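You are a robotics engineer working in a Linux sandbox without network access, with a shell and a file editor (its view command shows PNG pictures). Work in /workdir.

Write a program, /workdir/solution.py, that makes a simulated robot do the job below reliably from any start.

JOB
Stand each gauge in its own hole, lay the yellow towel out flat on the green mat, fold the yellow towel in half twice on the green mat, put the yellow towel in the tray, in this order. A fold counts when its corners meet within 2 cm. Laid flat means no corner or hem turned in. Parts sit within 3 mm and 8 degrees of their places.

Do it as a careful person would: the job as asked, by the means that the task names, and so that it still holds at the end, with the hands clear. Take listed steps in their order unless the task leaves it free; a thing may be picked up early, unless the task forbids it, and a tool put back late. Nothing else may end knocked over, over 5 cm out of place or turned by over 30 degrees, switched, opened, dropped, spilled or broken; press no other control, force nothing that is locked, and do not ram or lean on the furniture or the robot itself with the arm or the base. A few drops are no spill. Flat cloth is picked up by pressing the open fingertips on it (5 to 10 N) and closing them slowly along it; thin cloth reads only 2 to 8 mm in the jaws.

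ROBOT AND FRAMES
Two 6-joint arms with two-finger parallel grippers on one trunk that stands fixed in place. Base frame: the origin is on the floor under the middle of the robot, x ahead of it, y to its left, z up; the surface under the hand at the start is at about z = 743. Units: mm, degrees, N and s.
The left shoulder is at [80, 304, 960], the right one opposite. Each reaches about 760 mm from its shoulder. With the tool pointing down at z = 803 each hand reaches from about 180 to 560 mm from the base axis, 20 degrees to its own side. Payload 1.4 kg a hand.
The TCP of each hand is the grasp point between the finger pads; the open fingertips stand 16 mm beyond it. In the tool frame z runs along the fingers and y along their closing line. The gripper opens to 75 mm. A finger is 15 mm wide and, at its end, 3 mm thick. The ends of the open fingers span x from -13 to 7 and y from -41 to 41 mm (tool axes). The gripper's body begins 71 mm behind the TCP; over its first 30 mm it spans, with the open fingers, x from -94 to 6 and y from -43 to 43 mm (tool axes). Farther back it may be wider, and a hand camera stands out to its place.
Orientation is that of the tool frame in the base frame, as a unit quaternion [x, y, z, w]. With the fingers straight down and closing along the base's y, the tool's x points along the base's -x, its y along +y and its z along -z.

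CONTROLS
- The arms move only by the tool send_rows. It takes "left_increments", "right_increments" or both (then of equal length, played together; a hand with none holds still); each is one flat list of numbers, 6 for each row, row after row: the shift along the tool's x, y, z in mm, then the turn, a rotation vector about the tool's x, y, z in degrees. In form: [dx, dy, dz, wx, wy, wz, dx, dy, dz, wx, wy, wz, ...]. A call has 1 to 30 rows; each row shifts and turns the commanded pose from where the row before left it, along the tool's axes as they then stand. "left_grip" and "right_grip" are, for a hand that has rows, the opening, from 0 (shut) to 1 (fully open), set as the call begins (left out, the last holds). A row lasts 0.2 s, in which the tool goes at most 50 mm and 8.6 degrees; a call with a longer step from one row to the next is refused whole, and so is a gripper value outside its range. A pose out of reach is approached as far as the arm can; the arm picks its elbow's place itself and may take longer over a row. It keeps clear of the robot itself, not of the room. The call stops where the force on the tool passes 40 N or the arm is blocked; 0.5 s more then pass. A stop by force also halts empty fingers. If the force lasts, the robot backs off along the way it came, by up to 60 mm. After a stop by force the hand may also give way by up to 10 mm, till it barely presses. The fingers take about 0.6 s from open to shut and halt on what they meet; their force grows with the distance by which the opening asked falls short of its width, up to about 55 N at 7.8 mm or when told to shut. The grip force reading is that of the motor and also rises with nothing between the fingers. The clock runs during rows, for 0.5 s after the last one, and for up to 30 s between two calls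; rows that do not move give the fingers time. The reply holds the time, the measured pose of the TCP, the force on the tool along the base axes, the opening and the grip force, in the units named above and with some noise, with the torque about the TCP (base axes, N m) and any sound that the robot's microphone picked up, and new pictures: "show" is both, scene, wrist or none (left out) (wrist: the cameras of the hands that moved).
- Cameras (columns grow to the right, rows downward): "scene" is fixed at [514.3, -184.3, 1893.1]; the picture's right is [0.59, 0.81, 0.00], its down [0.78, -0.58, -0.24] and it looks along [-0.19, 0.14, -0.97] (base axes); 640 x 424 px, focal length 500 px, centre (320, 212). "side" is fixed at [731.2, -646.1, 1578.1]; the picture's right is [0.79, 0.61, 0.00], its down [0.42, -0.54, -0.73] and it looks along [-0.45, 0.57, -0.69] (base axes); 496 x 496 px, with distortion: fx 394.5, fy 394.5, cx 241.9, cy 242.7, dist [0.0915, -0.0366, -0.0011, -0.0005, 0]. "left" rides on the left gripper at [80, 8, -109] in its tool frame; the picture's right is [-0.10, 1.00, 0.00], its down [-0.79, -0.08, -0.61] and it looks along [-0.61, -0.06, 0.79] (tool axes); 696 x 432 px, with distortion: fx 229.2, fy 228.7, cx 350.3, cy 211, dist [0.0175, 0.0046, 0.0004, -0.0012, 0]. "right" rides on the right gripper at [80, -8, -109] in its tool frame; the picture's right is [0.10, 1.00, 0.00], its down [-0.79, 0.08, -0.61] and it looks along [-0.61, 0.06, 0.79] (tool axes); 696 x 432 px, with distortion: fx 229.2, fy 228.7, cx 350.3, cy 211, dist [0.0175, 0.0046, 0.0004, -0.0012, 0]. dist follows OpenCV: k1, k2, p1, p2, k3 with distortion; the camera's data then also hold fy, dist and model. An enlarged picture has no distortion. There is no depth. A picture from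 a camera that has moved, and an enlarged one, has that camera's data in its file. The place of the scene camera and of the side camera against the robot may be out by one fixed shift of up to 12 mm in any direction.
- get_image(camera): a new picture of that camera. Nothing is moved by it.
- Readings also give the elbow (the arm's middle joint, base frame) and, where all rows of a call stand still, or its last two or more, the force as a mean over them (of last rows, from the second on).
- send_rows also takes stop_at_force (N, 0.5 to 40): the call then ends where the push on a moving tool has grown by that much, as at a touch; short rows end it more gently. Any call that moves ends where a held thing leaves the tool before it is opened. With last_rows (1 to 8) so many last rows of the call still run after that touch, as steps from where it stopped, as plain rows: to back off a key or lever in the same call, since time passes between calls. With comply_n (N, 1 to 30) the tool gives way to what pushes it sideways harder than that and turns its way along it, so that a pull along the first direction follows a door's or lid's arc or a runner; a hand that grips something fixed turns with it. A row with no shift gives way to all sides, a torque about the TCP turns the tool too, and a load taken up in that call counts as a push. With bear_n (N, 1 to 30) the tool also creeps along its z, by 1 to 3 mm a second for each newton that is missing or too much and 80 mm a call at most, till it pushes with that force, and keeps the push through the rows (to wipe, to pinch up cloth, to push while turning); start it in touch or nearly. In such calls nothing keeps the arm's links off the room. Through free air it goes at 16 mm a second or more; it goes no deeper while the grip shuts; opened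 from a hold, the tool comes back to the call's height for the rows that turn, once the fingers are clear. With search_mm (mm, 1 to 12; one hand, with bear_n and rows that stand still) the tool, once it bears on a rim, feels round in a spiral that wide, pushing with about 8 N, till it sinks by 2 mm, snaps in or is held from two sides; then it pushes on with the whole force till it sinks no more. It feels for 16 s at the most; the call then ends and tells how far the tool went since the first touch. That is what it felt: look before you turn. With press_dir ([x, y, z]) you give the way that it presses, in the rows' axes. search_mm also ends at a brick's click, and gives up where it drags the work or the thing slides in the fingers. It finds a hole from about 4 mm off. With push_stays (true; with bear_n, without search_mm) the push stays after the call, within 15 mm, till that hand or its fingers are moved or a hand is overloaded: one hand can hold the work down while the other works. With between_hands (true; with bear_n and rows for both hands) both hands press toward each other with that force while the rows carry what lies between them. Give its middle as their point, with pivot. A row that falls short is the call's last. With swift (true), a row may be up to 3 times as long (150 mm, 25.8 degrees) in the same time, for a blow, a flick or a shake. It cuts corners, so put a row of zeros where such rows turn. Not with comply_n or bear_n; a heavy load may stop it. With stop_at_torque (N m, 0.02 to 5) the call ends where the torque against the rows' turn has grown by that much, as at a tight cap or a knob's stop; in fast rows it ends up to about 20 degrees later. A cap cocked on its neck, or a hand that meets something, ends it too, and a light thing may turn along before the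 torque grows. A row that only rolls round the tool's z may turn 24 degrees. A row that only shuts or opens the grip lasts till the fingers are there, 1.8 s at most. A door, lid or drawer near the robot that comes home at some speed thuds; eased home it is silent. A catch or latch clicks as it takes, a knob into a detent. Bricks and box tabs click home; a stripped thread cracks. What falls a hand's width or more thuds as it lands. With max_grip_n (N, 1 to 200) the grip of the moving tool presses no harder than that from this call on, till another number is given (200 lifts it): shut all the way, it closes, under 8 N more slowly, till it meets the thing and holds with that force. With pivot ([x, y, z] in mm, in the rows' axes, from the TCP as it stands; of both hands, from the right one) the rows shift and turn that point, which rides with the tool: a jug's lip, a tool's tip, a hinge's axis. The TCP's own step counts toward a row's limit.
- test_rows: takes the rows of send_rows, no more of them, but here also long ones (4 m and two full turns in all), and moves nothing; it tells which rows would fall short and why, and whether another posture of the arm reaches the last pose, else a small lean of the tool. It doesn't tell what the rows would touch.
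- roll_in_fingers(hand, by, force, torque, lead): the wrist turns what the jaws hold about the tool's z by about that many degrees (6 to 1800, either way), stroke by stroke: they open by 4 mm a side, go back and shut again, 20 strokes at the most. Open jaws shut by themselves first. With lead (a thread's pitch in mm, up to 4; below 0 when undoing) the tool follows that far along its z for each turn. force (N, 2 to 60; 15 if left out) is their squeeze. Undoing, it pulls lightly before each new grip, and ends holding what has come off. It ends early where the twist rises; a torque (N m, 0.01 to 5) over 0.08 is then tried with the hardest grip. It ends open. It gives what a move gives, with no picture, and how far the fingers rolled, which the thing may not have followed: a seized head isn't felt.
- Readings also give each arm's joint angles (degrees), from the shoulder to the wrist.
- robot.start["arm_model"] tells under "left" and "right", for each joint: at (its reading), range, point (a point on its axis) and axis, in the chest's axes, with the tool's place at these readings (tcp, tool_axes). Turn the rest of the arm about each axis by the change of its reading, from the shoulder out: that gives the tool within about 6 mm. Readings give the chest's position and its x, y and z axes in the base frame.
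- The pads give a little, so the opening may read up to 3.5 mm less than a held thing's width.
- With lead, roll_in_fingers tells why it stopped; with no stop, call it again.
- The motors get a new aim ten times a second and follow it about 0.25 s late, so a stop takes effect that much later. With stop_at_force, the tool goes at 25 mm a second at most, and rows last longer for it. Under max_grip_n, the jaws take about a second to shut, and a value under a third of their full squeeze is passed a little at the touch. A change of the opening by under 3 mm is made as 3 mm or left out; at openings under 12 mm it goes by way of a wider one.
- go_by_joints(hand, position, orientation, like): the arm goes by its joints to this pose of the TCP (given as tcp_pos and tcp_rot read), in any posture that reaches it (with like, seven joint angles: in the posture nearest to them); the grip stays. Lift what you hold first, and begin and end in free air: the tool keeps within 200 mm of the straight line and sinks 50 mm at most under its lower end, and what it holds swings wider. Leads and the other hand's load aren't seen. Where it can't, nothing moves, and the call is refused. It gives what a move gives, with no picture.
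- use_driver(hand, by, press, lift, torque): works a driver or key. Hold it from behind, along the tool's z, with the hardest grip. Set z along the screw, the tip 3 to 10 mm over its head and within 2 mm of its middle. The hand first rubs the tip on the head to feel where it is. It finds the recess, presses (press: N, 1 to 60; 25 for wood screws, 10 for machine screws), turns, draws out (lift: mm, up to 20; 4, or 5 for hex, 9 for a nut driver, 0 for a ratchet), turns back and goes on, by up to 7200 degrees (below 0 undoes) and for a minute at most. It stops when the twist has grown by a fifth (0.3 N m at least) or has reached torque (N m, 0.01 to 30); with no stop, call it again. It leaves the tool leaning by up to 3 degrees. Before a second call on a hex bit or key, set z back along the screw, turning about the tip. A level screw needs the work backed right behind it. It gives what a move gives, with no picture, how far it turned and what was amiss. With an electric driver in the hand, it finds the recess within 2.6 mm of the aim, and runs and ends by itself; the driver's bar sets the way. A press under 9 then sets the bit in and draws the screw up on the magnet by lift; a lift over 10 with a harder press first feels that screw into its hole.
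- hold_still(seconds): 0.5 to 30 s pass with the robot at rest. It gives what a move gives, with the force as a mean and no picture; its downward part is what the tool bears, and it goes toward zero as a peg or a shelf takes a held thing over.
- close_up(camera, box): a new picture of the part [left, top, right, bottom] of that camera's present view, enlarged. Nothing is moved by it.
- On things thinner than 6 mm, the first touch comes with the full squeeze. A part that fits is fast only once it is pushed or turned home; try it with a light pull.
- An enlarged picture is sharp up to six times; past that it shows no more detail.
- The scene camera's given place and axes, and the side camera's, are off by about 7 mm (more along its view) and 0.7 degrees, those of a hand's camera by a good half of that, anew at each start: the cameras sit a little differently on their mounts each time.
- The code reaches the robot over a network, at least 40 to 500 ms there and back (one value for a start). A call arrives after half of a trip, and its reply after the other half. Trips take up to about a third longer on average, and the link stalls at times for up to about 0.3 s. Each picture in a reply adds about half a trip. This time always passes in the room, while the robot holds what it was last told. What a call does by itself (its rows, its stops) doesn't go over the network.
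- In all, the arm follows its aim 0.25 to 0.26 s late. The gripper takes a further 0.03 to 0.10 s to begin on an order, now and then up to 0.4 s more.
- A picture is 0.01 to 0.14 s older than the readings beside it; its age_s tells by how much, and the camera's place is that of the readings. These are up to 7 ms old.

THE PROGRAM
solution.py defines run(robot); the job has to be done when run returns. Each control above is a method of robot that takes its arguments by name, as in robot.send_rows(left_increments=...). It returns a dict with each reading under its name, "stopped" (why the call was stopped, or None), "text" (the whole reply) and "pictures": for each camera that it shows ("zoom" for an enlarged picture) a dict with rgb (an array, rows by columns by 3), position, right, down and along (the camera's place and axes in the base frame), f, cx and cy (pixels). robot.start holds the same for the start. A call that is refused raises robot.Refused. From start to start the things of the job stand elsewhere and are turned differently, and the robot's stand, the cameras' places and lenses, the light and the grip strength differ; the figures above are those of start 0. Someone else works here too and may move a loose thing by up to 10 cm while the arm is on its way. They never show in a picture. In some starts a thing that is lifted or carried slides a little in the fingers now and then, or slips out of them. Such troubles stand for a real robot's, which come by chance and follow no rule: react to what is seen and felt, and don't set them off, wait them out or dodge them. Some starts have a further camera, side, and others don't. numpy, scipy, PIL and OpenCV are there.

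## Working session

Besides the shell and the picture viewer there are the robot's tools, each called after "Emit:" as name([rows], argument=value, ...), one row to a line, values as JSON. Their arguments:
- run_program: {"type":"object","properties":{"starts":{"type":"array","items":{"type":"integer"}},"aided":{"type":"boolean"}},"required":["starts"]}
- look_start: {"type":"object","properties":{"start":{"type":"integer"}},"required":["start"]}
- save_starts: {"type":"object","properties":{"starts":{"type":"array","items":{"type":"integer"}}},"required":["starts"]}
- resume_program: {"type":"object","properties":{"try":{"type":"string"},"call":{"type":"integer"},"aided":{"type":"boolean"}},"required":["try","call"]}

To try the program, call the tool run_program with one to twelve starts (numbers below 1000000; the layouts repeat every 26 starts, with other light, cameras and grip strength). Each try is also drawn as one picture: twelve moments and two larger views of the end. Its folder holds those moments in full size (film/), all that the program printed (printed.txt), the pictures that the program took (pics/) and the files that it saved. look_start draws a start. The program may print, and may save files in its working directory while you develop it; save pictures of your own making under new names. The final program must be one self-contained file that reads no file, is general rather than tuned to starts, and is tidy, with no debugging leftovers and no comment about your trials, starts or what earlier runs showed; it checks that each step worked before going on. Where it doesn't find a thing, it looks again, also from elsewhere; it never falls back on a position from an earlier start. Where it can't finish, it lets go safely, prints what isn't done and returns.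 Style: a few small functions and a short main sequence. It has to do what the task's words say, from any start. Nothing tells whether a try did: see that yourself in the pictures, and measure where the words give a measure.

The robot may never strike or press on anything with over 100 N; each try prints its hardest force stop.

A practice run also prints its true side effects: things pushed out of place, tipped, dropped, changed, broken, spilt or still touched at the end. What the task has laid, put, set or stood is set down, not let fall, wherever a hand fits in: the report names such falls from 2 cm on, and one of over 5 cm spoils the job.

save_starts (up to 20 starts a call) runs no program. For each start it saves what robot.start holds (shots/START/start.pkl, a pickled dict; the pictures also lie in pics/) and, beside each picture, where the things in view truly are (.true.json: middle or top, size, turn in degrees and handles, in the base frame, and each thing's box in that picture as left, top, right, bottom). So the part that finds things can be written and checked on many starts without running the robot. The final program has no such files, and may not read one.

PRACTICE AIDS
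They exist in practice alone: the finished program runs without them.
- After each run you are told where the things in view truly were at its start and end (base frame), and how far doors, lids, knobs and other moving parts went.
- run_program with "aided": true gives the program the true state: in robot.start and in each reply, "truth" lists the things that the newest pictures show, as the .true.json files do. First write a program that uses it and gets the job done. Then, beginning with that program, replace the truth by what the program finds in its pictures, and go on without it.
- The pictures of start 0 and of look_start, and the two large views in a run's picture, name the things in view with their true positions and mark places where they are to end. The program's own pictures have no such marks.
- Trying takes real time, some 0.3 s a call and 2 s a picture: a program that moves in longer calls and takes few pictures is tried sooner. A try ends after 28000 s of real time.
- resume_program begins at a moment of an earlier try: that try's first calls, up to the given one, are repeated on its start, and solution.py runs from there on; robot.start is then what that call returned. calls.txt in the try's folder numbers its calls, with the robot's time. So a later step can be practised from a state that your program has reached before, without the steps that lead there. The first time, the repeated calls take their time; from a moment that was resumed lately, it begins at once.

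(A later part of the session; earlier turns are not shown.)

```bash
cd /workdir/src && cat ../build.sh && wc -l a_core.py b_calib.py c_plan.py d_see.py e_gauges.py g_see.py h_hold.py i_fold.py j_main.py dev.py y0.py y4.py && cat j_main.py a_core.py
```

```text
#!/bin/bash
cd /workdir/src; cat "$@" > ../solution.py; python3 -m py_compile ../solution.py
   467 a_core.py
   132 b_calib.py
     7 c_plan.py
   173 d_see.py
   465 e_gauges.py
   176 g_see.py
   400 h_hold.py
   187 i_fold.py
    52 j_main.py
    84 dev.py
    25 y0.py
    67 y4.py
  2235 total


# ---------------------------------------------------------------- the job

JOB = ("stand each gauge in its hole", "lay the towel out flat", "fold it once", "fold it again", "put it in the tray")
TOWEL_ROUNDS = 45


def lay_fold_and_stow(rig, done):
    """Does the towel's steps in their order, and goes back to laying it flat when one of them has not held."""
    spreader, steps, stage = Spreader(), (fold_first, fold_second, put_in_tray), 0
    checks = (lambda rig, towel: spreader.is_flat(rig, towel), is_halved, is_quartered, is_in_tray)
    stage = P.get('stage', 0); t0 = NOW['reply']['time']  #D
    for _ in range(TOWEL_ROUNDS):
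        with suppress(*TROUBLE):
          with TELL('TROUBLE'):  #D
            put_down(rig)
            if rig.tray is None:
                see_tray(rig)
            towel = see_towel(rig)
            if towel.open > 0.9: SHEET(Sheet(towel, (SHORT, LONG)))  #D
            if not checks[stage](rig, towel):
                if stage and P.get('once') or NOW['reply']['time'] > t0 + P.get('limit', 1e9): return  #D
                stage, spreader, done[1:] = 0, Spreader(folded=True) if stage else spreader, []
                spreader.work(rig, towel)
                continue
            done[1 + stage:] = [JOB[1 + stage]]
            OUT('DONE', ('FLAT', 'fold 1', 'fold 2', 'tray')[stage])  #D
            if stage == len(steps):
                return
            steps[stage](rig, towel)
            stage += 1
    put_down(rig)
    raise Failed("the towel would not take its shape")


def run(robot):
    rig, done = Rig(robot), []
    try:
        calibrate(rig)
        SAVE(rig)  #D
        stand_gauges(rig)
        DEBUG('gauges done'); SAVE(rig); OUT('TOWEL STAGE')  #D
        done.append(JOB[0])
        rig.swing({arm: parked(arm) for arm in rig.arms})
        lay_fold_and_stow(rig, done)
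    except TROUBLE as trouble:
        print(f"Stopped: {trouble}. Not done: {', '.join(JOB[len(done):])}.")
        with suppress(Failed):
            rig.swing({arm: parked(arm) for arm in rig.arms})
    else:
        print("The job is done.")
"""Stands the gauges in their holes, lays the towel flat, folds it twice and puts it in the tray.

Lengths are in mm and angles in degrees. Poses are 4 x 4 matrices in the base frame."""

from contextlib import suppress
from itertools import permutations, product

import cv2
import numpy as np
from scipy import ndimage
from scipy.optimize import least_squares, linear_sum_assignment
from scipy.spatial.transform import Rotation

TABLE_Z, MAT_Z, MAT_HALF = 740.0, 743.0, 260.0
UP = np.array([0.0, 0.0, 1.0])


class Failed(Exception):
    """A step could not be done."""


TROUBLE = (Failed, ValueError, IndexError, cv2.error)  # the last three come of pictures that make no sense


# ---------------------------------------------------------------- geometry

def rot(x=0.0, y=0.0, z=0.0):
    return cv2.Rodrigues(np.radians([x, y, z]).astype(float))[0]


def rotvec(R):
    """Rotation vector in degrees, exact for tiny turns too."""
    v = np.array([R[2, 1] - R[1, 2], R[0, 2] - R[2, 0], R[1, 0] - R[0, 1]]) / 2
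    if np.trace(R) > 2.99:
        return np.degrees(v * (1 + v @ v / 6))
    return np.degrees(cv2.Rodrigues(R)[0].ravel())


def frame(p=(0, 0, 0), R=None):
    T = np.eye(4)
    T[:3, 3] = p
    T[:3, :3] = np.eye(3) if R is None else R
    return T


def twist(x):
    return frame(x[:3], rot(*x[3:6]))


def flat(x, y, yaw, z=0.0):
    return frame((x, y, z), rot(z=yaw))


def inv(T):
    return frame(-T[:3, :3].T @ T[:3, 3], T[:3, :3].T)


def apply(T, points):
    return np.asarray(points, float) @ T[:3, :3].T + T[:3, 3]


def shifted(T, by):
    return frame(T[:3, 3] + by, T[:3, :3])


def blend(A, B, t):
    turn = rot(*(t * rotvec(A[:3, :3].T @ B[:3, :3])))
    return frame(A[:3, 3] + t * (B[:3, 3] - A[:3, 3]), A[:3, :3] @ turn)


def unit(v):
    return v / (np.linalg.norm(v, axis=-1, keepdims=True) + 1e-12)


def dist(a, b):
    return np.linalg.norm(np.subtract(a, b), axis=-1)


def heading(v):
    return np.degrees(np.arctan2(v[1], v[0]))


def toward(angle):
    return np.array([np.cos(np.radians(angle)), np.sin(np.radians(angle))])


def wrap(angle):
    return (angle + 180) % 360 - 180


def tool(p, yaw=0.0, tilt=0.0):
    """Tool pose with level jaws, the fingers leaning by tilt from straight down toward yaw."""
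    return frame(p, rot(z=yaw) @ rot(y=-tilt) @ np.diag([-1.0, 1.0, -1.0]))


# ---------------------------------------------------------------- cameras

class View:
    """A picture with the pose of its camera."""

    def __init__(self, pic):
        self.rgb = pic["rgb"]
        u, _, vt = np.linalg.svd(np.array([pic["right"], pic["down"], pic["along"]]).T)
        self.pose = self.read = frame(pic["position"], u @ vt)
        self.f = pic["f"]
        self.K = np.array([[self.f, 0, pic["cx"]], [0, pic.get("fy", self.f), pic["cy"]], [0, 0, 1.0]])
        self.dist = np.array(pic.get("dist", np.zeros(5)), float)

    @property
    def eye(self):
        return self.pose[:3, 3]

    def pixels(self, points, pose=None):
        p = apply(inv(self.pose if pose is None else pose), points)
        x, y = p[..., 0] / np.maximum(p[..., 2], 1), p[..., 1] / np.maximum(p[..., 2], 1)
        k1, k2, p1, p2, k3 = self.dist
        r = np.minimum(x * x + y * y, 6.0)
        g = 1 + r * (k1 + r * (k2 + r * k3))
        u, v = x * g + 2 * p1 * x * y + p2 * (r + 2 * x * x), y * g + p1 * (r + 2 * y * y) + 2 * p2 * x * y
        return np.stack([self.f * u + self.K[0, 2] - 0.5, self.K[1, 1] * v + self.K[1, 2] - 0.5], -1)

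    def rays(self, pixels):
        """Unit rays in the camera's own axes."""
        n = cv2.undistortPoints(np.asarray(pixels, float).reshape(-1, 1, 2) + 0.5, self.K, self.dist).reshape(-1, 2)
        return unit(np.c_[n, np.ones(len(n))])

    def on_level(self, pixels, z):
        d = self.rays(pixels) @ self.pose[:3, :3].T
        return self.eye + d * ((z - self.eye[2]) / np.minimum(d[:, 2], -1e-3))[:, None]

    def shows(self, pixels, margin=0):
        size = np.array(self.rgb.shape[1::-1])
        return ((pixels >= margin) & (pixels <= size - 1 - margin)).all(-1)

    def from_above(self, image, centre, half, z, step):
        """The image laid onto a level plane: columns along x, rows along y."""
        g = np.arange(-half, half, step)
        x, y = np.meshgrid(g + centre[0], g + centre[1])
        m = self.pixels(np.dstack([x, y, np.full_like(x, z)])).astype(np.float32)
        return cv2.remap(image, m[..., 0], m[..., 1], cv2.INTER_LINEAR)


def sample(image, pixels):
    return ndimage.map_coordinates(image, [pixels[..., 1], pixels[..., 0]], order=1, mode="nearest")


class Colours:
    """Masks of the things' colours in a picture."""

    def __init__(self, rgb, blur=0.8):
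        r, g, b = cv2.GaussianBlur(rgb.astype(np.float32), (0, 0), blur).transpose(2, 0, 1)
        self.light = (r + g + b) / 3
        total = r + g + b + 15
        self.greenness, self.warmth = (g - (r + b) / 2) / total, (r - b) / total
        self.redness, self.yellowness = (r - g) / total, (g - b) / total
        self.green = (self.greenness > 0.04) & (self.redness < -0.04)
        self.red = (self.redness > 0.22) & (self.yellowness < 0.08)
        self.yellow = (self.yellowness > 0.15) & (self.redness > 0)
        self.oak = (self.warmth > 0.06) & (self.yellowness > 0.015) & (self.redness > 0) & ~self.red & ~self.yellow


def blobs(mask, least):
    """The connected parts of a mask, the largest first."""
    _, labels, stats, _ = cv2.connectedComponentsWithStats(mask.astype(np.uint8))
    order = 1 + np.argsort(-stats[1:, cv2.CC_STAT_AREA])
    return [labels == i for i in order if stats[i, cv2.CC_STAT_AREA] >= least]


def outline(mask):
    contours, _ = cv2.findContours(mask.astype(np.uint8), cv2.RETR_EXTERNAL, cv2.CHAIN_APPROX_NONE)
    return max(contours, key=cv2.contourArea)[:, 0].astype(float)


def find_edges(field, pixels, normals, reach):
    """Where the field falls most steeply along each normal: the pixels, and by how much it falls."""
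    s = np.arange(-reach - 1, reach + 1.01, 0.25)
    values = sample(field, pixels[:, None] + s[:, None] * normals[:, None])
    fall = values[:, :-8] - values[:, 8:]
    near = np.abs(np.arange(fall.shape[1]) - fall.argmax(1)[:, None]) < 7
    weight = np.clip(fall - 0.6 * fall.max(1, keepdims=True), 0, None) * near
    return pixels + normals * (weight @ s[4:-4] / (weight.sum(1) + 1e-9))[:, None], fall.max(1)


# ---------------------------------------------------------------- arms

SHOULDER_OUT, UPPER_ARM, FOREARM, WRIST_DROP, ELBOW_STRAIGHT = 20.0, 264.0, 252.3, 74.0, 13.76
WRIST_IN_TOOL = np.array([-44.0, 0.0, -166.3])
JOINT_LOW = np.array([-140.0, -80.0, 29.0, -86.0, -86.0, -116.0])
JOINT_HIGH = np.array([140.0, 115.0, 170.0, 86.0, 86.0, 116.0])
PLAY = np.array([0.165, 0, 0, 0, 0, 0])  # degrees by which a joint trails its motor
SOFTNESS = np.array([0.72, 0.72, 0.72, 5.7, 5.7, 5.7])  # degrees for each N m
BEAM = (flat(50, 0, 0), (112, 432), 0, 885)
# Balls (x, y, z, radius) in the tool frame that cover the fingers, the gripper's body, the wrist and the camera.
HAND = np.array([(x, side * y, z, r) for side in (1, -1) for x, y, z, r in (
    (3, 14, 12, 5), (-9, 14, 12, 5), (-5, 16, -5, 11), (-10, 20, -35, 16), (-15, 30, -75, 22), (-65, 25, -90, 30))]
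    + [(-44, 0, -130, 40), (-44, 0, -166, 45), (30, 4, -109, 10), (55, 6, -109, 8), (80, 8, -109, 17)], float)


def clearance(T, things, balls=HAND):
    """The least gap between the hand and the things, each an upright rounded box: (place, half size, radius, top)."""
    centres, gaps = apply(T, balls[:, :3]), []
    for place, half, radius, top in things:
        out = np.linalg.norm(np.maximum(np.abs(apply(inv(place), centres)[:, :2]) - half, 0), axis=1) - radius
        gaps.append(np.hypot(np.maximum(out, 0), np.maximum(centres[:, 2] - top, 0)))
    return (np.array(gaps) - balls[:, 3]).min()


class Arm:
    """Kinematics of one arm. Its errors: six joint offsets, a shift of its base, and the seat of its camera."""

    def __init__(self, name, start):
        self.name = name
        self.side = 1 if name == "left" else -1
        points = np.add(start["arm_model"][name]["point"], start["chest position"])
        self.base = np.r_[points[0, :2], points[1, 2]]
        self.errors, self.command, self.load, self.sag = np.zeros(15), None, 0.0, np.zeros(6)
        self.held, self.shut, self.wrong_way = None, False, 0
        self.usual, self.lately, self.run, self.q = np.zeros((2, 6)), np.zeros((2, 6)), np.zeros(6), np.zeros(6)
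        self.read(start)
        self.mount = inv(self.forward(self.motors)) @ View(start["pictures"][name]).read

    def read(self, reply):
        turn = Rotation.from_quat(reply[self.name + "_tcp_rot"]).as_matrix()
        self.follow(frame(reply[self.name + "_tcp_pos"], turn))
        self.width, self.angles = reply[self.name + "_width"], list(reply[self.name + "_joint angles"])

    def follow(self, T):
        """Takes in the tool's pose as the motors tell it."""
        self.motors = self.solve(T)
        self.q = np.clip(self.q, self.motors - PLAY, self.motors + PLAY)

    def forward(self, q):
        a, b, c = np.radians([q[1], q[1] + q[2] - ELBOW_STRAIGHT, q[1] + q[2] + q[3] - 180])
        out = SHOULDER_OUT + UPPER_ARM * np.sin(a) + FOREARM * np.sin(b) - WRIST_DROP * np.sin(c)
        up = UPPER_ARM * np.cos(a) + FOREARM * np.cos(b) - WRIST_DROP * np.cos(c)
        R = rot(z=q[0]) @ rot(y=np.degrees(c)) @ rot(x=q[4]) @ rot(z=q[5]) @ np.diag([-1.0, 1.0, -1.0])
        return frame(self.base + np.r_[out * toward(q[0]), up] - R @ WRIST_IN_TOOL, R)

    def solve(self, T):
        wrist = apply(T, WRIST_IN_TOOL) - self.base
        M = rot(z=-heading(wrist)) @ T[:3, :3] @ np.diag([-1.0, 1.0, -1.0])
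        pitch = np.arctan2(M[0, 2], M[2, 2])
        out = np.hypot(*wrist[:2]) - SHOULDER_OUT + WRIST_DROP * np.sin(pitch)
        up = wrist[2] + WRIST_DROP * np.cos(pitch)
        cosine = (out ** 2 + up ** 2 - UPPER_ARM ** 2 - FOREARM ** 2) / (2 * UPPER_ARM * FOREARM)
        bend = np.arccos(np.clip(cosine, -1, 1))
        lift = np.arctan2(out, up) - np.arctan2(FOREARM * np.sin(bend), UPPER_ARM + FOREARM * np.cos(bend))
        q = np.degrees([0, lift, bend, pitch - lift - bend, -np.arcsin(np.clip(M[1, 2], -1, 1)),
                        np.arctan2(M[1, 0], M[1, 1])])
        return q + [heading(wrist), 0, ELBOW_STRAIGHT - 100 * max(cosine - 1, 0), 180 - ELBOW_STRAIGHT, 0, 0]

    def true_pose(self, q, errors):
        return shifted(self.forward(q + errors[:6]), errors[6:9])

    def true_camera(self, q, errors):
        return self.true_pose(q, errors) @ self.mount @ twist(errors[9:])

    @property
    def pose(self):
        return self.true_pose(self.q, self.errors)

    @property
    def at(self):
        return self.pose[:3, 3]

    def joints(self, T):
        return self.solve(shifted(T, -self.errors[6:9])) - self.errors[:6]

    def margin(self, *poses):
        """Degrees left to the nearest joint limit."""
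        q = np.array([self.joints(T) for T in poses])
        return min((q - JOINT_LOW).min(), (JOINT_HIGH - q).min())

    def upright(self, p, yaw, least=0):
        """The pose at p with the least tilt that the arm takes with ease."""
        poses = [tool(p, yaw, tilt) for tilt in range(least, 95, 5)]
        return max(poses, key=lambda T: min(self.margin(T), 4))

    def bearing(self, p):
        return heading(np.subtract(p[:2], self.base[:2]))

    def lead(self, q, way):
        """Degrees by which each joint's aim has to lie ahead of it to move it that way (1 or -1)."""
        out = dist(apply(self.forward(q), WRIST_IN_TOOL)[:2], self.base[:2]) / 500
        friction = np.array([0.42, 0.1 + 1.8 * out, 0.95, 1.25, 1.15, 0.8])
        return way * (friction + PLAY) - [0, 0.25, 0.2, 0.15, 0, 0] + np.where(way > 0, *(self.usual + self.lately))

    def aims(self, path):
        """Joint aims that make the joints follow the path in spite of their friction and the load."""
        aims, last, lead = [self.command], self.q, np.clip(self.command - self.sag - self.q, -4, 4)
        for q in np.clip(path, JOINT_LOW, JOINT_HIGH):
            way, share = np.where(q > last, 1, -1), np.minimum(np.abs(q - last) / 0.1, 1)
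            self.lately = self.lately * np.exp(-np.abs(q - last) / 3)
            self.run = np.where(way * self.run > 0, self.run, self.run * (1 - share)) + q - last
            lead = lead + share * (self.lead(q, way) - lead)
            levers = np.degrees([self.forward(q + turn)[2, 3] - self.forward(q)[2, 3] for turn in np.eye(6)]) / 1000
            self.sag = SOFTNESS * levers * self.load
            aims.append(q + lead + self.sag)
            last = q
        self.command, self.q = aims[-1], last - self.run
        return aims

    def learn(self, before):
        """After a free move, the joints that moved show how much lead they take."""
        way = np.where(self.run > 0, 1, -1)
        more = np.clip(self.command - self.sag - self.q - self.lead(self.q, way), -0.8, 0.8)
        sure = ((np.abs(self.q - before) > 0.15) | (more * way > 0)) & (np.abs(self.run) > 0.1)
        sure = np.array([way > 0, way < 0]) & sure
        self.lately = self.lately + sure * more
        lasting = 0.15 * sure * self.lately
        self.usual, self.lately = self.usual + lasting, self.lately - lasting


def steps_between(A, B, mm, degrees):
    return max(dist(A[:3, 3], B[:3, 3]) / mm, np.linalg.norm(rotvec(A[:3, :3].T @ B[:3, :3])) / degrees)


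def eased(path):
    """The path from its second point on, slowing down at the end."""
    return path[1:-1] + [path[-1] + share * (path[-2] - path[-1]) for share in (0.4, 0.1, 0)]


def row(A, B):
    step = inv(A) @ B
    return [float(v) for v in np.r_[step[:3, 3], rotvec(step[:3, :3])]]


def openings(widths):
    return {arm.name + "_grip": float(np.clip(width / 75, 0, 1)) for arm, width in widths.items()}


class Rig:
    """The robot: two arms, their cameras and the fixed cameras."""

    def __init__(self, robot):
        self.robot = robot
        self.left, self.right = self.arms = [Arm(name, robot.start) for name in ("left", "right")]
        self.plain = {name: View(pic) for name, pic in robot.start["pictures"].items()}
        self.fixed = {name: view.read for name, view in self.plain.items() if name in ("scene", "side")}
        self.mat, self.tray, self.block = None, None, None

    def ask(self, control, **arguments):
        try:
            return getattr(self.robot, control)(**arguments)
        except self.robot.Refused as refusal:
            DEBUG('refused', refusal)  #D
            raise Failed(f"{control} was refused: {refusal}") from None

    def call(self, control, **arguments):
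        """Runs a control that moves the arms, and takes in their readings."""
        reply = self.ask(control, **arguments)
        for arm in self.arms:
            arm.read(reply)
            arm.shut = arguments.get(arm.name + "_grip", not arm.shut) == 0
        return reply

    def camera(self, name):
        arm = self.left if name == "left" else self.right
        return self.fixed[name] if name in self.fixed else arm.true_camera(arm.q, arm.errors)

    def look(self, camera, around=None, margin=8):
        """A picture; with points given, enlarged to the part that shows them."""
        if around is None:
            view = View(self.ask("get_image", camera=camera)["pictures"][camera])
        else:
            pixels = self.plain[camera].pixels(around, self.camera(camera))
            size = np.array(self.plain[camera].rgb.shape[1::-1])
            middle = np.clip((pixels.min(0) + pixels.max(0)) / 2, 0, size)
            half = np.maximum((pixels.max(0) - pixels.min(0)) / 2 + margin, size / 12)
            box = np.r_[np.maximum(middle - half, 0), np.minimum(middle + half, size)]
            view = View(self.ask("close_up", camera=camera, box=[int(v) for v in box])["pictures"]["zoom"])
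        for arm in self.arms:
            if arm.name == camera:
                arm.follow(view.read @ inv(arm.mount))
                view.q = arm.q
        view.pose = self.camera(camera)
        return view

    def take_command(self, arm):
        """Aims the arm at where it stands, so that the pose which the rows start from is known."""
        arm.q = np.clip(arm.q, arm.motors - PLAY, arm.motors + PLAY)
        T, arm.command = arm.forward(arm.q + arm.sag), arm.q + arm.sag
        with suppress(Failed):
            self.call("go_by_joints", hand=arm.name, position=T[:3, 3].tolist(), like=arm.angles,
                      orientation=Rotation.from_matrix(T[:3, :3]).as_quat().tolist())

    def send(self, aims, rest, options):
        """Sends the arms' joint aims as rows, with so many still ones at the end."""
        rows = {arm: [] for arm in aims}
        for k in range(len(next(iter(aims.values()))) - 1):
            ends = {arm: (arm.forward(q[k]), arm.forward(q[k + 1])) for arm, q in aims.items()}
            n = 1 + int(max(steps_between(A, B, 49, 8.4) for A, B in ends.values()))
            for arm, (A, B) in ends.items():
                rows[arm] += [row(blend(A, B, i / n), blend(A, B, (i + 1) / n)) for i in range(n)]
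        for arm in aims:
            rows[arm] += [[0.0] * 6] * rest
        for k in range(0, len(next(iter(rows.values()))), 30):
            part = {arm.name + "_increments": sum(r[k:k + 30], []) for arm, r in rows.items()}
            stopped = self.call("send_rows", **part, **options)["stopped"]
            if stopped:
                raise Failed(stopped)

    def play(self, paths, grips=None, rest=2, pressing=False, **options):
        """Runs joint paths of equal length, one point a row, and checks that the arms got to their ends."""
        for arm in paths:
            if arm.command is None:
                self.take_command(arm)
        if rest:
            paths = {arm: eased([arm.q] + path) for arm, path in paths.items()}
        before = {arm: arm.q for arm in paths}
        try:
            self.send({arm: arm.aims(path) for arm, path in paths.items()}, rest, {**options, **openings(grips or {})})
            off = {arm: np.abs(arm.q - np.clip(path[-1], JOINT_LOW, JOINT_HIGH)).max() for arm, path in paths.items()}
            if max(off.values()) > 15:
                DEBUG('held back', off.values())  #D
                raise Failed("an arm was held back")
        except Failed:
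            for arm in paths:
                arm.command = None
            raise
        for arm in paths if rest and not pressing else ():
            if off[arm] < 2.5:
                arm.learn(before[arm])
            else:
                OUT('astray', arm.name, paths[arm][-1], arm.q - paths[arm][-1])  #D
                arm.command = None

    def move(self, routes, speed=200.0, wiggle=0.0, **options):
        """Takes each hand straight from pose to pose of its route, all in step, swaying sideways by wiggle mm."""
        paths, last = {arm: [] for arm in routes}, {arm: arm.pose for arm in routes}
        for k in range(len(next(iter(routes.values())))):
            n = 1 + int(max(steps_between(last[arm], r[k], speed / 5, speed / 28) for arm, r in routes.items()))
            for arm, route in routes.items():
                paths[arm] += [arm.joints(blend(last[arm], route[k], (i + 1) / n)) for i in range(n)]
                last[arm] = route[k]
        for arm, path in paths.items():
            for k, q in enumerate(path[:-1]):
                q[0] += (-1) ** (k // 2) * np.degrees(wiggle / dist(arm.at[:2], arm.base[:2]))
        self.play(paths, **options)

    def swing(self, goals, degrees=7.0, **options):
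        """Takes the hands to their goals by turning each joint evenly, without dipping or nearing the robot's beam."""
        turns = {arm: arm.joints(T) - arm.q for arm, T in goals.items()}
        shares = np.linspace(0, 1, 2 + int(np.abs(list(turns.values())).max() / degrees))[1:]
        paths = {arm: [] for arm in goals}
        for arm, goal in goals.items():
            gap = min(30, clearance(arm.pose, [BEAM]), clearance(goal, [BEAM]))
            for t in shares:
                T = arm.true_pose(arm.q + t * turns[arm], arm.errors)
                dip = (1 - t) * arm.at[2] + t * goal[2, 3] - T[2, 3]
                lifts = [shifted(T, (max(dip, 0) + lift) * UP) for lift in range(0, 100, 10)]
                paths[arm].append(arm.joints(next((T for T in lifts if clearance(T, [BEAM]) > gap - 1), lifts[-1])))
        self.play(paths, **options)

    def settle(self, goals, within=1.5, tries=3):
        """Takes out what is left of the hands' errors after a move."""
        for _ in range(tries):
            off = {arm: [T] for arm, T in goals.items() if steps_between(arm.pose, T, within, within * 0.7) > 1}
            if off:
                self.move(off, 60, rest=1)

    def grip(self, widths, rows=4, **options):
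        """Sets the jaws while the hands stand still."""
        still = {arm.name + "_increments": [0.0] * 6 * rows for arm in widths}
        if self.call("send_rows", **still, **openings(widths), **options)["stopped"]:
            for arm in widths:
                arm.command, arm.load, arm.sag = None, 0.0, np.zeros(6)
```

```bash
cd /workdir/src && cat g_see.py
```

```text
# ---------------------------------------------------------------- seeing the towel and the tray

LONG, SHORT, CLOTH_Z = 396.0, 276.0, MAT_Z + 1
TRAY_HALF, TRAY_FLOOR, TRAY_RIM = np.array([133.5, 103.5]), 744.0, 770.0


def normal(v):
    return np.stack([-v[..., 1], v[..., 0]], -1)


def cross(a, b):
    return (normal(a) * b).sum(-1)


def angle_between(a, b):
    return np.degrees(np.arctan2(cross(a, b), (a * b).sum(-1)))


def level(points, z):
    return np.concatenate([points, np.full(np.shape(points)[:-1] + (1,), z)], -1)


def fit_line(points):
    """A point of the line that best fits the points, its direction from the first to the last, and their scatter."""
    middle = points.mean(0)
    along = np.linalg.svd(points - middle, full_matrices=False)[2][0]
    return middle, along * np.sign(along @ (points[-1] - points[0]) + 1e-9), cross(along, points - middle).std()


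def crossing(a, b):
    return a[0] + a[1] * cross(b[0] - a[0], b[1]) / (cross(a[1], b[1]) + 1e-9)


def towel_mask(rgb):
    colours = Colours(rgb)
    warm = cv2.morphologyEx(np.uint8(colours.warmth > 0.1), cv2.MORPH_CLOSE, np.ones((7, 7), np.uint8))
    parts = blobs(warm & (colours.warmth > 0.02) & ~colours.red, 30)
    best = max(parts, key=lambda part: colours.yellow[part].sum(), default=None)
    return best if best is not None and colours.yellow[best].mean() > 0.3 else None


class Corner:
    """A corner of the towel's outline, and how much it looks like one of the towel's own that lies flat."""

    def __init__(self, towel, index):
        self.index, rim = index, np.roll(towel.rim, -index, axis=0)
        lines = fit_line(rim[4:32]), fit_line(rim[-4:-32:-1])
        sides = [line[1] for line in lines]
        blunt = dist(crossing(*lines), rim[np.arange(-6, 7)]).min()
        self.at, self.inward = crossing(*lines) if blunt < 3 else rim[0], unit(sum(sides))
        near = [self.at + a * sides[0] + b * sides[1] for a in range(5, 50, 3) for b in range(5, 55 - a, 3)]
        shade, slope = towel.shading(np.array(near))
        flaws = abs(angle_between(*sides) - 90), blunt, max(line[2] for line in lines), shade.std(), slope.max()
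        self.worth = 4 - np.minimum(np.multiply(flaws, (0.1, 0.5, 1.5, 10, 25)), 3).sum()


class Towel:
    """The towel's outline on the mat, anticlockwise in steps of a millimetre, with its shading and its corners."""

    def __init__(self, camera, view, mask):
        self.camera, self.view, rim = camera, view, view.on_level(outline(mask), CLOTH_Z)[:, :2]
        rim = ndimage.gaussian_filter1d(rim, 1.5, axis=0, mode="wrap")
        area = cross(rim, np.roll(rim, -1, axis=0)).sum() / 2
        rim = rim[::int(np.sign(area))]
        length = np.r_[0, np.cumsum(dist(rim[1:], rim[:-1]))]
        self.rim = np.c_[[np.interp(np.arange(length[-1]), length, part) for part in rim.T]].T
        self.open = abs(area) / (LONG * SHORT)
        self.middle = view.on_level(np.argwhere(mask).mean(0)[::-1], CLOTH_Z)[0, :2]
        scale = view.f / dist(view.eye, level(self.middle, CLOTH_Z))
        self.shade = np.log(cv2.GaussianBlur(view.rgb[..., 0].astype(np.float32), (0, 0), 1.3 * scale) + 10)
        self.slope = np.hypot(*np.gradient(self.shade)) * scale
        bend = self.bend(14)
        peaks = np.flatnonzero((bend > 40) & (bend == ndimage.maximum_filter1d(bend, 31, mode="wrap")))
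        self.corners = [Corner(self, index) for index in peaks]

    def bend(self, reach):
        return angle_between(self.rim - np.roll(self.rim, reach, axis=0), np.roll(self.rim, -reach, axis=0) - self.rim)

    def shading(self, points):
        pixels = self.view.pixels(level(points, CLOTH_Z))
        return sample(self.shade, pixels), sample(self.slope, pixels)

    def edge(self, a, b):
        """The length of the outline from one corner on to another, and its sharpest bend between them."""
        length = (b.index - a.index) % len(self.rim)
        return length, np.abs(np.roll(self.bend(10), -a.index)[18:max(length - 18, 19)]).max()

    def reach(self, p, way):
        """How far it is that way from a point within the outline to the outline."""
        ahead, aside = (self.rim - p) @ way, cross(way, self.rim - p)
        met = ahead[(ahead > 0) & (np.abs(aside) < 8)]
        return np.median(met) if len(met) else 0.0

    def width(self, p, way):
        return self.reach(p, way) + self.reach(p, -way)

    def has_moved(self, rig):
        """Whether cloth now shows outside the outline. The arms may hide some of it."""
        view = rig.look(self.camera, level(self.rim, CLOTH_Z), 30)
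        before = np.zeros(view.rgb.shape[:2], np.uint8)
        cv2.fillPoly(before, [np.int32(view.pixels(level(self.rim, CLOTH_Z)))], 1)
        scale = view.f / dist(view.eye, level(self.middle, CLOTH_Z))
        outside = ndimage.distance_transform_edt(before == 0) > 5 * scale
        return (Colours(view.rgb).yellow & outside).sum() > 300 * scale ** 2


class Sheet:
    """The rectangle of a given size that best fits the towel's outline, and how far the outline falls short of it."""

    def __init__(self, towel, size):
        def outside(x):
            return (np.abs(apply(inv(flat(*x)), level(towel.rim[::3], 0))[:, :2]) - half).max(1)

        half, signs = np.divide(size, 2), np.array([(-1, -1), (1, -1), (1, 1), (-1, 1)])
        middle, sides, angle = cv2.minAreaRect(towel.rim.astype(np.float32))
        angle = (angle + 90 * ((sides[0] > sides[1]) != (size[0] > size[1])) + 90) % 180 - 90
        x = robust_fit(lambda x: outside(x) * np.where(outside(x) > 0, 2, 1), np.r_[middle, angle], (10, 4))
        self.middle, self.yaw, self.off, self.axes = x[:2], x[2], outside(x), rot(z=x[2])[:2, :2].T
        self.corners, self.outward = self.middle + signs * half @ self.axes, unit(signs @ self.axes)
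        ends = (towel.rim @ self.outward.T).argmax(0)
        self.tips = towel.rim[ends]
        self.short = ((self.corners - self.tips) * self.outward).sum(1)
        rims = [np.roll(towel.rim, -end, axis=0) for end in ends]
        self.blunt = np.array([dist(crossing(fit_line(rim[22:70]), fit_line(rim[-22:-70:-1])), rim).min() for rim in rims])


def see_towel(rig):
    """Parks the arms and looks at the towel."""
    rig.swing({arm: parked(arm) for arm in rig.arms})
    table = rectangle((MAT_HALF + 100, MAT_HALF + 260), MAT_Z) + np.r_[rig.mat[0], rig.mat[1] - 100, 0]
    for camera in list(rig.fixed) * 2:
        view = rig.look(camera, table)
        mask = towel_mask(view.rgb)
        if mask is not None:
            view = rig.look(camera, view.on_level(outline(mask), CLOTH_Z))
            mask = towel_mask(view.rgb)
        if mask is not None:
            towel = Towel(camera, view, mask)
            KEEP('towel', view); TRUE_TOWEL(towel)  #D
            return towel
    raise Failed("the towel was not found")


def find_tray(rig, view):
    """The likeliest pose of the tray, after the share of its rim that shows there as a thin bright line."""
    around, half, step = rig.mat[:2] + (-60, -400), 340, 2
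    plan = view.from_above(np.log(Colours(view.rgb, 0.5).light + 10), around, half, TRAY_RIM, step)
    soft = cv2.GaussianBlur(plan, (0, 0), 1)
    ridge = np.clip((soft - cv2.morphologyEx(soft, cv2.MORPH_OPEN, np.ones((7, 7)))) / 0.1, 0, 1)
    options = []
    for yaw in range(-40, 41, 2):
        rim = np.zeros((181, 181), np.float32)
        cv2.polylines(rim, [np.int32(apply(flat(0, 0, yaw), rectangle(TRAY_HALF, 0))[:, :2] / step + 90.5)], True, 1)
        _, share, _, at = cv2.minMaxLoc(cv2.filter2D(ridge, -1, rim / rim.sum(), borderType=cv2.BORDER_CONSTANT))
        options.append((share, flat(*(around - half + np.multiply(at, step)), yaw)))
    return max(options, key=first)


def see_tray(rig):
    """Looks for the tray with one camera after another. If the arm hides it, its last pose is kept."""
    for camera in list(rig.fixed) + ["right"]:
        view = rig.look(camera)
        share, tray = find_tray(rig, view)
        KEEP('tray', view); OUT('tray', camera, share, tray[:2, 3], heading(tray[:, 0]), TRUE_TRAY(tray))  #D
        if share > 0.35:
            rig.tray = tray
            break
    if rig.tray is None:
        raise Failed("the tray was not found")
    return rig.tray


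def first(option):
    return option[0]
```

```bash
cd /workdir/src && cat h_hold.py
```

```text
# ---------------------------------------------------------------- handling cloth

TIP = np.array([3.0, 0.0, 16.0])
OPENING, BEYOND_HEM, SQUEEZE = 44.0, 7.5, 20.0  # of a pinch: the jaws' opening, the outer finger's place, the force


def tip(arm):
    return apply(arm.pose, TIP)


def tip_pose(p, yaw, tilt, roll=0.0, spin=0.0):
    return tool(p, yaw, tilt) @ frame(R=rot(x=roll) @ rot(z=-spin)) @ frame(-TIP)


def holding(arm, p, yaw, least=0, lean=0.0, spin=0.0):
    """The pose with the fingertips at p and the least tilt that the arm takes with ease."""
    poses = [carried(tip_pose(p, yaw, tilt, 0, spin), outward(arm), 0, 0, lean) for tilt in range(least, 95, 5)]
    return max(poses, key=lambda T: min(arm.margin(T), 7))


def limbs(arm, T):
    """Balls that cover the hand and the forearm at this pose."""
    q, wrist = arm.joints(T), apply(T, WRIST_IN_TOOL)
    elbow = arm.base + np.r_[(SHOULDER_OUT + UPPER_ARM * toward(q[1])[1]) * toward(q[0]), UPPER_ARM * toward(q[1])[0]]
    joint = apply(frame(wrist, rot(z=q[0]) @ rot(y=q[1] + q[2] + q[3] - 180)), WRIST_DROP * UP)
    forearm = [np.r_[joint + t * (elbow - joint), 78] for t in np.linspace(0, 1, 6)]
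    return np.vstack([np.c_[apply(T, HAND[:, :3]), HAND[:, 3]], forearm])


def apart(poses):
    """The least gap between the two arms."""
    a, b = [limbs(arm, T) for arm, T in poses.items()]
    return (dist(a[:, None, :3], b[:, :3]) - a[:, None, 3] - b[:, 3]).min()


def obstacles(rig):
    """The robot's beam, the block with its gauges, and the tray's walls."""
    walls = [(rig.tray @ flat(*(side * axis * TRAY_HALF), 0), (1 - axis) * TRAY_HALF, 4, TRAY_RIM)
             for axis in np.eye(2) for side in (1, -1)]
    return walls + [BEAM[:2] + (12, 892), (rig.block, BLOCK_HALF, 0, BLOCK_TOP + GAUGE_HEIGHT - HOLE_DEPTH)]


def carried(T, way, ahead, up, lean=0.0):
    """The pose with the fingertips moved on that way and up, and the hand leaning ahead of them."""
    p = apply(T, TIP)
    return frame(p + level(ahead * way, up), rot(*level(lean * normal(way), 0))) @ frame(-p) @ T


def reach_pose(rig, arm, p, yaw, roll=0.0, then=(), least=0):
    """The pose, with its worth, in which the fingertips best get to p on the mat and are then carried on."""
    def option(tilt):
        T = tip_pose(level(p, MAT_Z), yaw, tilt, roll)
        poses = [T, shifted(T, 40 * UP)] + [carried(T, *step) for step in then]
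        worth = min(arm.margin(*poses) - 2, 6)
        return (worth if worth < -6 else min(worth, *(3 * clearance(U, things) - 18 for U in poses))) - tilt / 10, T

    things = obstacles(rig)
    return max(map(option, range(least, 60, 5)), key=first)


def hover(rig, towel, poses, opening):
    """Brings the open fingertips close over the cloth, and makes sure that it is still there."""
    rig.swing({arm: above(arm, T, T[2, 3] + 85) for arm, T in poses.items()}, rest=1,
              grips=dict.fromkeys(poses, opening))
    rig.move({arm: [shifted(T, 20 * UP)] for arm, T in poses.items()}, 100, rest=1)
    if towel is not None and towel.has_moved(rig):
        raise Failed("the towel is no longer where it was seen")


def press(rig, poses, force):
    """Sets the fingertips on the mat, or on the cloth that lies there."""
    rig.move({arm: [shifted(T, 8 * UP)] for arm, T in poses.items()}, 40, rest=1)
    for load, depth in ((0.5, 0), (force / 2, 1), (force, 2)):
        for arm in poses:
            arm.load = -load
        rig.move({arm: [shifted(T, -depth * UP)] for arm, T in poses.items()}, 15, pressing=True, rest=0)


def has_cloth(arm):
    return arm.shut and 0.5 < arm.width < 30


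def shut_on_cloth(rig, arms, rows):
    """Shuts the jaws, and waits till they have come to rest on the cloth."""
    for _ in range(5):
        before = [arm.width for arm in arms]
        rig.grip(dict.fromkeys(arms, 0), rows, max_grip_n=SQUEEZE)
        rows = 2
        if all(arm.width < 3.5 or abs(arm.width - width) < 0.6 for arm, width in zip(arms, before)):
            break
    for arm in arms:
        arm.load = 0.0
    OUT(' shut', before, [arm.width for arm in arms])  #D


def pinch(rig, towel, poses):
    """Presses the open fingertips on the cloth and gathers it into the jaws. A hand that misses tries farther in."""
    hover(rig, towel, poses, OPENING)
    for _ in range(3):
        press(rig, poses, 7.0)
        shut_on_cloth(rig, poses, 8)
        poses = {arm: carried(T, unit(towel.middle - T[:2, 3]), 5, 0) for arm, T in poses.items()
                 if not 1.2 < arm.width < 14}
        if not poses:
            return
        OUT('AGAIN', [arm.width for arm in poses])  #D
        rig.grip(dict.fromkeys(poses, 30), 2)
        rig.move({arm: [shifted(T, 25 * UP)] for arm, T in poses.items()}, 60, grips=dict.fromkeys(poses, OPENING))
    raise Failed("the fingers missed the towel")


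def lift(rig, arms, by, speed=120):
    """Raises the fingertips, the hands leaning back as far as their reach demands."""
    routes = {}
    for arm in arms:
        poses = [carried(arm.pose, toward(arm.bearing(arm.at)), 0, by, -lean) for lean in range(0, 30, 4)]
        arm.load, routes[arm] = 0.0, [max(poses, key=lambda T: min(arm.margin(T), 6))]
    rig.move(routes, speed, rest=0)


def release(rig, arms):
    rig.grip(dict.fromkeys(arms, 40), 2)
    lift(rig, arms, 70)


def put_down(rig):
    """After any trouble: lowers onto the mat whatever cloth is still held, and takes the hands off it."""
    for arm in rig.arms:
        arm.load = 0.0
    holders = [arm for arm in rig.arms if has_cloth(arm) and tip(arm)[2] > MAT_Z + 50]
    low = [arm for arm in rig.arms if arm not in holders and tip(arm)[2] < MAT_Z + 55]
    if low:
        release(rig, low)
    if len(holders) == 1:
        rig.swing({arm: parked(arm) for arm in rig.arms if arm not in holders})
        trail_by_one(rig, holders[0])
    elif holders:
        lay_by_two(rig, 1)


def easiest(rig, routes):
    """Of the routes, each (arm, poses), the key of the first that is taken with ease, else of the best."""
    def ease(arm, poses):
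        return min(arm.margin(*poses), 6, *(clearance(T, things) / 2 for T in poses))

    things = obstacles(rig)[-2:]
    best = max(routes, key=lambda key: ease(*routes[key]))
    OUT(' easiest', routes[best][0].name, [k for k in np.atleast_1d(np.array(best, object)) if not isinstance(k, Arm)], ease(*routes[best]))  #D
    if ease(*routes[best]) < -5:
        raise Failed("the towel is out of reach")
    return best


# ---------------------------------------------------------------- laying the towel out

def room_across(rig, half):
    """The y nearest to the robot's middle at which cloth of this half width lies on the mat, clear of the block."""
    left = min(rig.mat[1] + MAT_HALF, apply(rig.block, rectangle(BLOCK_HALF, 0))[:, 1].min())
    least = rig.mat[1] - MAT_HALF + half + 15
    return max(min(0, left - half - 85), least)


def pinch_poses(rig, arm, hem, inward):
    """Poses for a pinch at the hem, the outer finger a little lower and beyond it; each with its worth."""
    p, options = hem + (OPENING / 2 - BEYOND_HEM) * inward, []
    for way, turn, least in product((1, -1), (0, 15, -15, 30, -30), (0, 30)):
        worth, T = reach_pose(rig, arm, p, heading(inward) + 90 * way + turn, 3.0 * way, least=least)
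        options.append((worth - abs(turn) / 12, T, way))
    return [option for option in options if option[0] > -6]


def pair_worth(towel, a, b):
    """How well the towel is likely to hang open from two corners: best from the ends of a long hem that lie clean."""
    def near(length, to):
        return np.exp(-((length - to) / 40) ** 2)

    span, (length, bend) = dist(a.at, b.at), min(towel.edge(a, b), towel.edge(b, a))
    plain, clean, spread = np.clip((45 - bend) / 20, 0, 1), np.clip([a.worth, b.worth], -3, 2), towel.open > 0.92
    long = max(0.75 * near(span, LONG - 20), plain * near(length, LONG - 15)) * (7.5 if spread or clean.min() > -1 else 5.5)
    short = plain * near(length, SHORT - 10) * (-3 if spread else 6.5)
    return clean.sum() + long + short + span / 300 - 5 * (span > LONG + 25)


def outward(arm):
    """The way in which this arm's near corner points when the towel lies flat."""
    return unit(np.array([-1.0, arm.side]))


def both_at(rig, x, y, z, span, turn, lean=0.0):
    """Poses for two hands that hold a hem. One that took its corner the wrong way round is turned the other way."""
    poses = {}
    for arm in rig.arms:
        p = x, y + arm.side * span / 2, z
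        if arm.wrong_way:
            poses[arm] = holding(arm, p, arm.bearing(p), spin=np.clip(115 * arm.wrong_way - arm.bearing(p), -100, 100))
        else:
            poses[arm] = holding(arm, p, -turn * arm.side, 25 * (turn > 0 and span < 290), lean)
    return poses


def both_along(rig, points):
    poses = [both_at(rig, *point) for point in points]
    return {arm: [pose[arm] for pose in poses] for arm in rig.arms}


def lifted(rig, span, way):
    """Where the hands hold the towel up for stretching: x, y, z, their distance, and how far they are turned in."""
    return 400, room_across(rig, LONG / 2) / 2, 1000, max(span - 10, 200), 40 if way > 0 else 10


def passes(start, end):
    """Whether the arms keep clear of each other when they swing from these poses to those."""
    joints = {arm: (arm.joints(start[arm]), arm.joints(end[arm])) for arm in start}
    return all(apart({arm: arm.true_pose(a + t * (b - a), arm.errors) for arm, (a, b) in joints.items()}) > 20
               for t in np.linspace(0, 1, 8))


def plan_pair(rig, towel, corners, poses):
    """The best two corners to take: the hands' poses, and the way to trail the towel (1 is away from the robot)."""
    options, now = [], {arm: arm.pose for arm in rig.arms}
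    for a, b in permutations(corners, 2):
        worth, way = pair_worth(towel, a, b), -1 if cross(b.at - a.at, towel.middle - a.at) > 0 else 1
        for (ease, A, left_way), (also, B, right_way) in product(poses[rig.left, a], poses[rig.right, b]):
            wrong = left_way < 0, right_way > 0
            ease, also = ease - 2 * wrong[0], also - 2 * wrong[1]
            options.append((worth + min(ease, also) / 4 + (ease + also) / 16, {rig.left: A, rig.right: B}, way, wrong))
    for worth, both, way, wrong in sorted(options, key=first, reverse=True)[:1500]:
        if worth > -2 and apart(both) > 20 and passes(now, both):
            rig.left.wrong_way, rig.right.wrong_way = way * wrong[0], -way * wrong[1]
            span = dist(*(T[:3, 3] for T in both.values())) - 10
            if passes(both, both_at(rig, *lifted(rig, span, way))):
                OUT('PAIR', worth, [TRUE_CORNER(T) for T in both.values()], way, 'corners', 'wrong', [arm.wrong_way for arm in rig.arms])  #D
                return both, way
    return None, 1


def stretch(rig, way):
    """Lifts the towel and draws the hands apart till it holds them back. Gives their distance then."""
    x, y, z, span, turn = lifted(rig, dist(tip(rig.left), tip(rig.right)), way)
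    rig.swing(both_at(rig, x, y, z, span, turn), degrees=6, pressing=True)
    for span in np.arange(min(span + 20, 460), 480, 25):
        rig.move(both_along(rig, [(x, y, z, span, turn)]), 80, pressing=True, rest=1)
        reached = dist(tip(rig.left), tip(rig.right))
        if span - reached > 14:
            break
    return max(reached - 4, 195)


def lay_points(rig, span, way):
    """The course of two hands that lay the hanging towel down, trailing it over the mat."""
    hang = np.interp(span, (230, 310, 370, 410), (LONG, SHORT, SHORT, 230)) - 27
    near = max(rig.mat[0] - MAT_HALF + 15, 285) if hang < 300 else max(rig.mat[0] - MAT_HALF - 10, 255)
    start, end = (near - 25, near + hang) if way > 0 else (near + hang + 55, near + 27)
    y = room_across(rig, max(span / 2 + 25, 165))
    OUT(' LAY', span, hang, way, y)  #D
    return [(start, y, MAT_Z + hang + 35, span, 45 * (way > 0))] + [
        (start + t * (end - start), y, MAT_Z + max((1 - 1.08 * t) * hang + 15, 14), span, 45 * way * max(way, t))
        for t in np.linspace(0.1, 1, 10)]


def lay_along(rig, points):
    rig.swing(both_at(rig, *points[0]), degrees=6, pressing=True)
    rig.move(both_along(rig, points[1:]), 130, pressing=True)
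    OUT(' laid', [tip(a) for a in rig.arms], [a.width for a in rig.arms])  #D


def lay_by_two(rig, way):
    """Stretches the towel between the hands and lays it down."""
    lay_along(rig, lay_points(rig, stretch(rig, way), way))
    release(rig, rig.arms)


def trail_by_one(rig, arm):
    """Lets the towel hang from one hand and lays it down across the mat."""
    x, y = max(rig.mat[0] - MAT_HALF + 130, 380), room_across(rig, 215)
    route = [(x, y - arm.side * (170 - 370 * t), 1180 - min(t * 450, 420)) for t in np.linspace(0, 1, 10)]
    route = [holding(arm, p, arm.bearing(p)) for p in route]
    rig.swing({arm: route[0]}, degrees=6)
    rig.move({arm: route[1:]}, 150)
    release(rig, [arm])


def plan_one(rig, towel, poses):
    """The best pose for one hand to take a corner, or else any part of the outline."""
    options = [(min(corner.worth, 2) + ease / 4, arm, T) for (arm, corner), some in poses.items() for ease, T, _ in some]
    options = options or [(ease, arm, T) for arm in rig.arms for p in towel.rim[::100]
                          for ease, T, _ in pinch_poses(rig, arm, p, unit(towel.middle - p))]
    if not options:
        raise Failed("the towel is out of reach")
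    OUT('ONE', [TRUE_CORNER(max(options, key=first)[2])])  #D
    return dict([max(options, key=first)[1:]])


def turn_over(rig, towel, sheet):
    """Takes the far corners and lays the towel on its other face, so that what was tucked under comes on top."""
    poses = {}
    for arm, k in ((rig.left, 2), (rig.right, 1)):
        hem = sheet.tips[k] + np.clip(sheet.short[k] - 4, 1, 6) * sheet.outward[k]
        options = [option for option in pinch_poses(rig, arm, hem, -sheet.outward[k]) if option[2] == arm.side]
        if not options:
            return False
        poses[arm] = max(options, key=first)[1]
        arm.wrong_way = 0
    OUT('TURN', [TRUE_CORNER(T) for T in poses.values()], damage())  #D
    pinch(rig, towel, poses)
    lift(rig, poses, 45, 80)
    points = lay_points(rig, stretch(rig, 1), -1)
    lay_along(rig, [(x + 352 - points[-1][0], y, z, span, min(45 + 10 * k, 120), 0.3 * k ** 2)
                    for k, (x, y, z, span, _) in enumerate(points)])
    rig.grip(dict.fromkeys(rig.arms, 22), 1)
    rig.move({arm: [carried(arm.pose, outward(arm), 40, *step) for step in ((0, 0), (60, -15))] for arm in rig.arms},
             80, rest=0)
    return True


def straighten(rig, towel, sheet, k):
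    """Takes a corner that stands up by its very tip and folds it over and back, which undoes its crease."""
    arm, out = rig.left if k > 1 else rig.right, sheet.outward[k]
    over = (-15, 25, 0), (-55, 48, 0), (-100, 32, 10), (-120, 3, 22)
    p = sheet.corners[k] - (sheet.short[k] + 4) * out
    options = [(worth - abs(turn) / 4, T) for way, turn in product((1, -1), (0, 15, -15)) for worth, T in [
        reach_pose(rig, arm, p, heading(out) - 90 * way + turn, 3.0 * way, [(out, *step) for step in over])]]
    worth, T = max(options, key=first)
    if worth < -6:
        return
    T = shifted(T, (2.5 + 3 * np.hypot(*T[:2, 2])) * UP)
    OUT('STRAIGHTEN', k, (0,), int(worth), 'tilt', int(np.degrees(np.arccos(-T[2, 2]))), int(np.degrees(T[:2, 2] @ out)), TRUE_CORNER(T), damage())  #D
    hover(rig, towel, {arm: T}, OPENING)
    rig.move({arm: [T]}, 40, rest=1)
    rig.settle({arm: T})
    shut_on_cloth(rig, [arm], 7)
    OUT(' width', arm.width, tip(arm)[2] - MAT_Z)  #D
    if arm.width > 0.2:
        rig.move({arm: [carried(T, out, *step) for step in over]}, 90, pressing=True, rest=1)
        OUT(' over', arm.width, tip(arm)[2] - MAT_Z); OUT('  ', damage())  #D
        rig.move({arm: [carried(T, out, *step) for step in over[-2::-1] + ((-4, 16),)]}, 90, rest=1)
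    release(rig, [arm])
    MID(rig)  #D


class Spreader:
    """Works the towel toward lying flat, and keeps from making the same try over and over."""

    def __init__(self, folded=False):
        self.folded, self.doubted, self.chance = folded, [], np.random.default_rng()
        self.lays, self.turns, self.curable, self.straightened = 0, 0, 0.0, False

    def is_flat(self, rig, towel):
        sheet, slack = Sheet(towel, (SHORT, LONG)), min(max(self.turns - 1, 0), 3)
        worst = max(sheet.short.max(), 1.5 - sheet.off.min())
        return self.straightened and in_place(rig, sheet) and towel.open > 0.985 - slack / 300 and worst < 9 + slack

    def work(self, rig, towel):
        """A towel that is nearly flat is turned over, and then its corners are straightened while that helps."""
        sheet = Sheet(towel, (SHORT, LONG))
        corners = np.flatnonzero(sheet.short > 8) if self.straightened else range(4)
        worst, curable, self.curable, self.straightened = sheet.short.max(), self.curable, 0.0, False
        if towel.open > 0.92 and abs(sheet.yaw) < 20 and worst < 35 and np.abs(sheet.off).max() < 30:
            if worst < curable and len(corners) and in_place(rig, sheet):
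                for k in corners:
                    straighten(rig, towel, sheet, k)
                    towel = None
                self.curable, self.straightened = worst - 3, True
                return
            self.turns += 1
            if self.turns % 4 and turn_over(rig, towel, sheet):
                self.curable = np.inf
                return
        self.lays += 1
        self.lay_anew(rig, towel)
        self.curable = 9.0

    def lay_anew(self, rig, towel):
        """Lays the towel down anew: by two corners if such show, else by one."""
        for corner in towel.corners:
            corner.worth = min(corner.worth, 2.5) - sum(doubt for doubt, p in self.doubted if dist(corner.at, p) < 40)
            corner.worth += self.chance.normal(0, np.clip((self.lays - 4) / 4, 0, 1.5))
        corners = sorted(towel.corners, key=lambda corner: -corner.worth)[:7]
        poses = {(arm, corner): pinch_poses(rig, arm, corner.at, corner.inward) for arm in rig.arms for corner in corners}
        both, way = (None, 1) if self.folded else plan_pair(rig, towel, corners, poses)
        both = both or plan_one(rig, towel, poses)
        self.doubted += [(1.5, apply(T, TIP)[:2]) for T in both.values()]
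        pinch(rig, towel, both)
        lift(rig, both, 45, 80)
        self.folded, self.doubted = False, []
        if len(both) == 1:
            return trail_by_one(rig, *both)
        lay_by_two(rig, way)
        self.doubted = [(1.0, tip(arm)[:2]) for arm in rig.arms]


def on_mat(rig, points):
    return np.abs(apply(inv(flat(*rig.mat)), level(points, 0))[:, :2]).max() < MAT_HALF + 3


def in_place(rig, sheet):
    """Whether the towel lies on the mat with its long hems across, within reach for folding."""
    return on_mat(rig, sheet.corners) and abs(sheet.yaw) < 20 and 370 < sheet.middle[0] < 510
```

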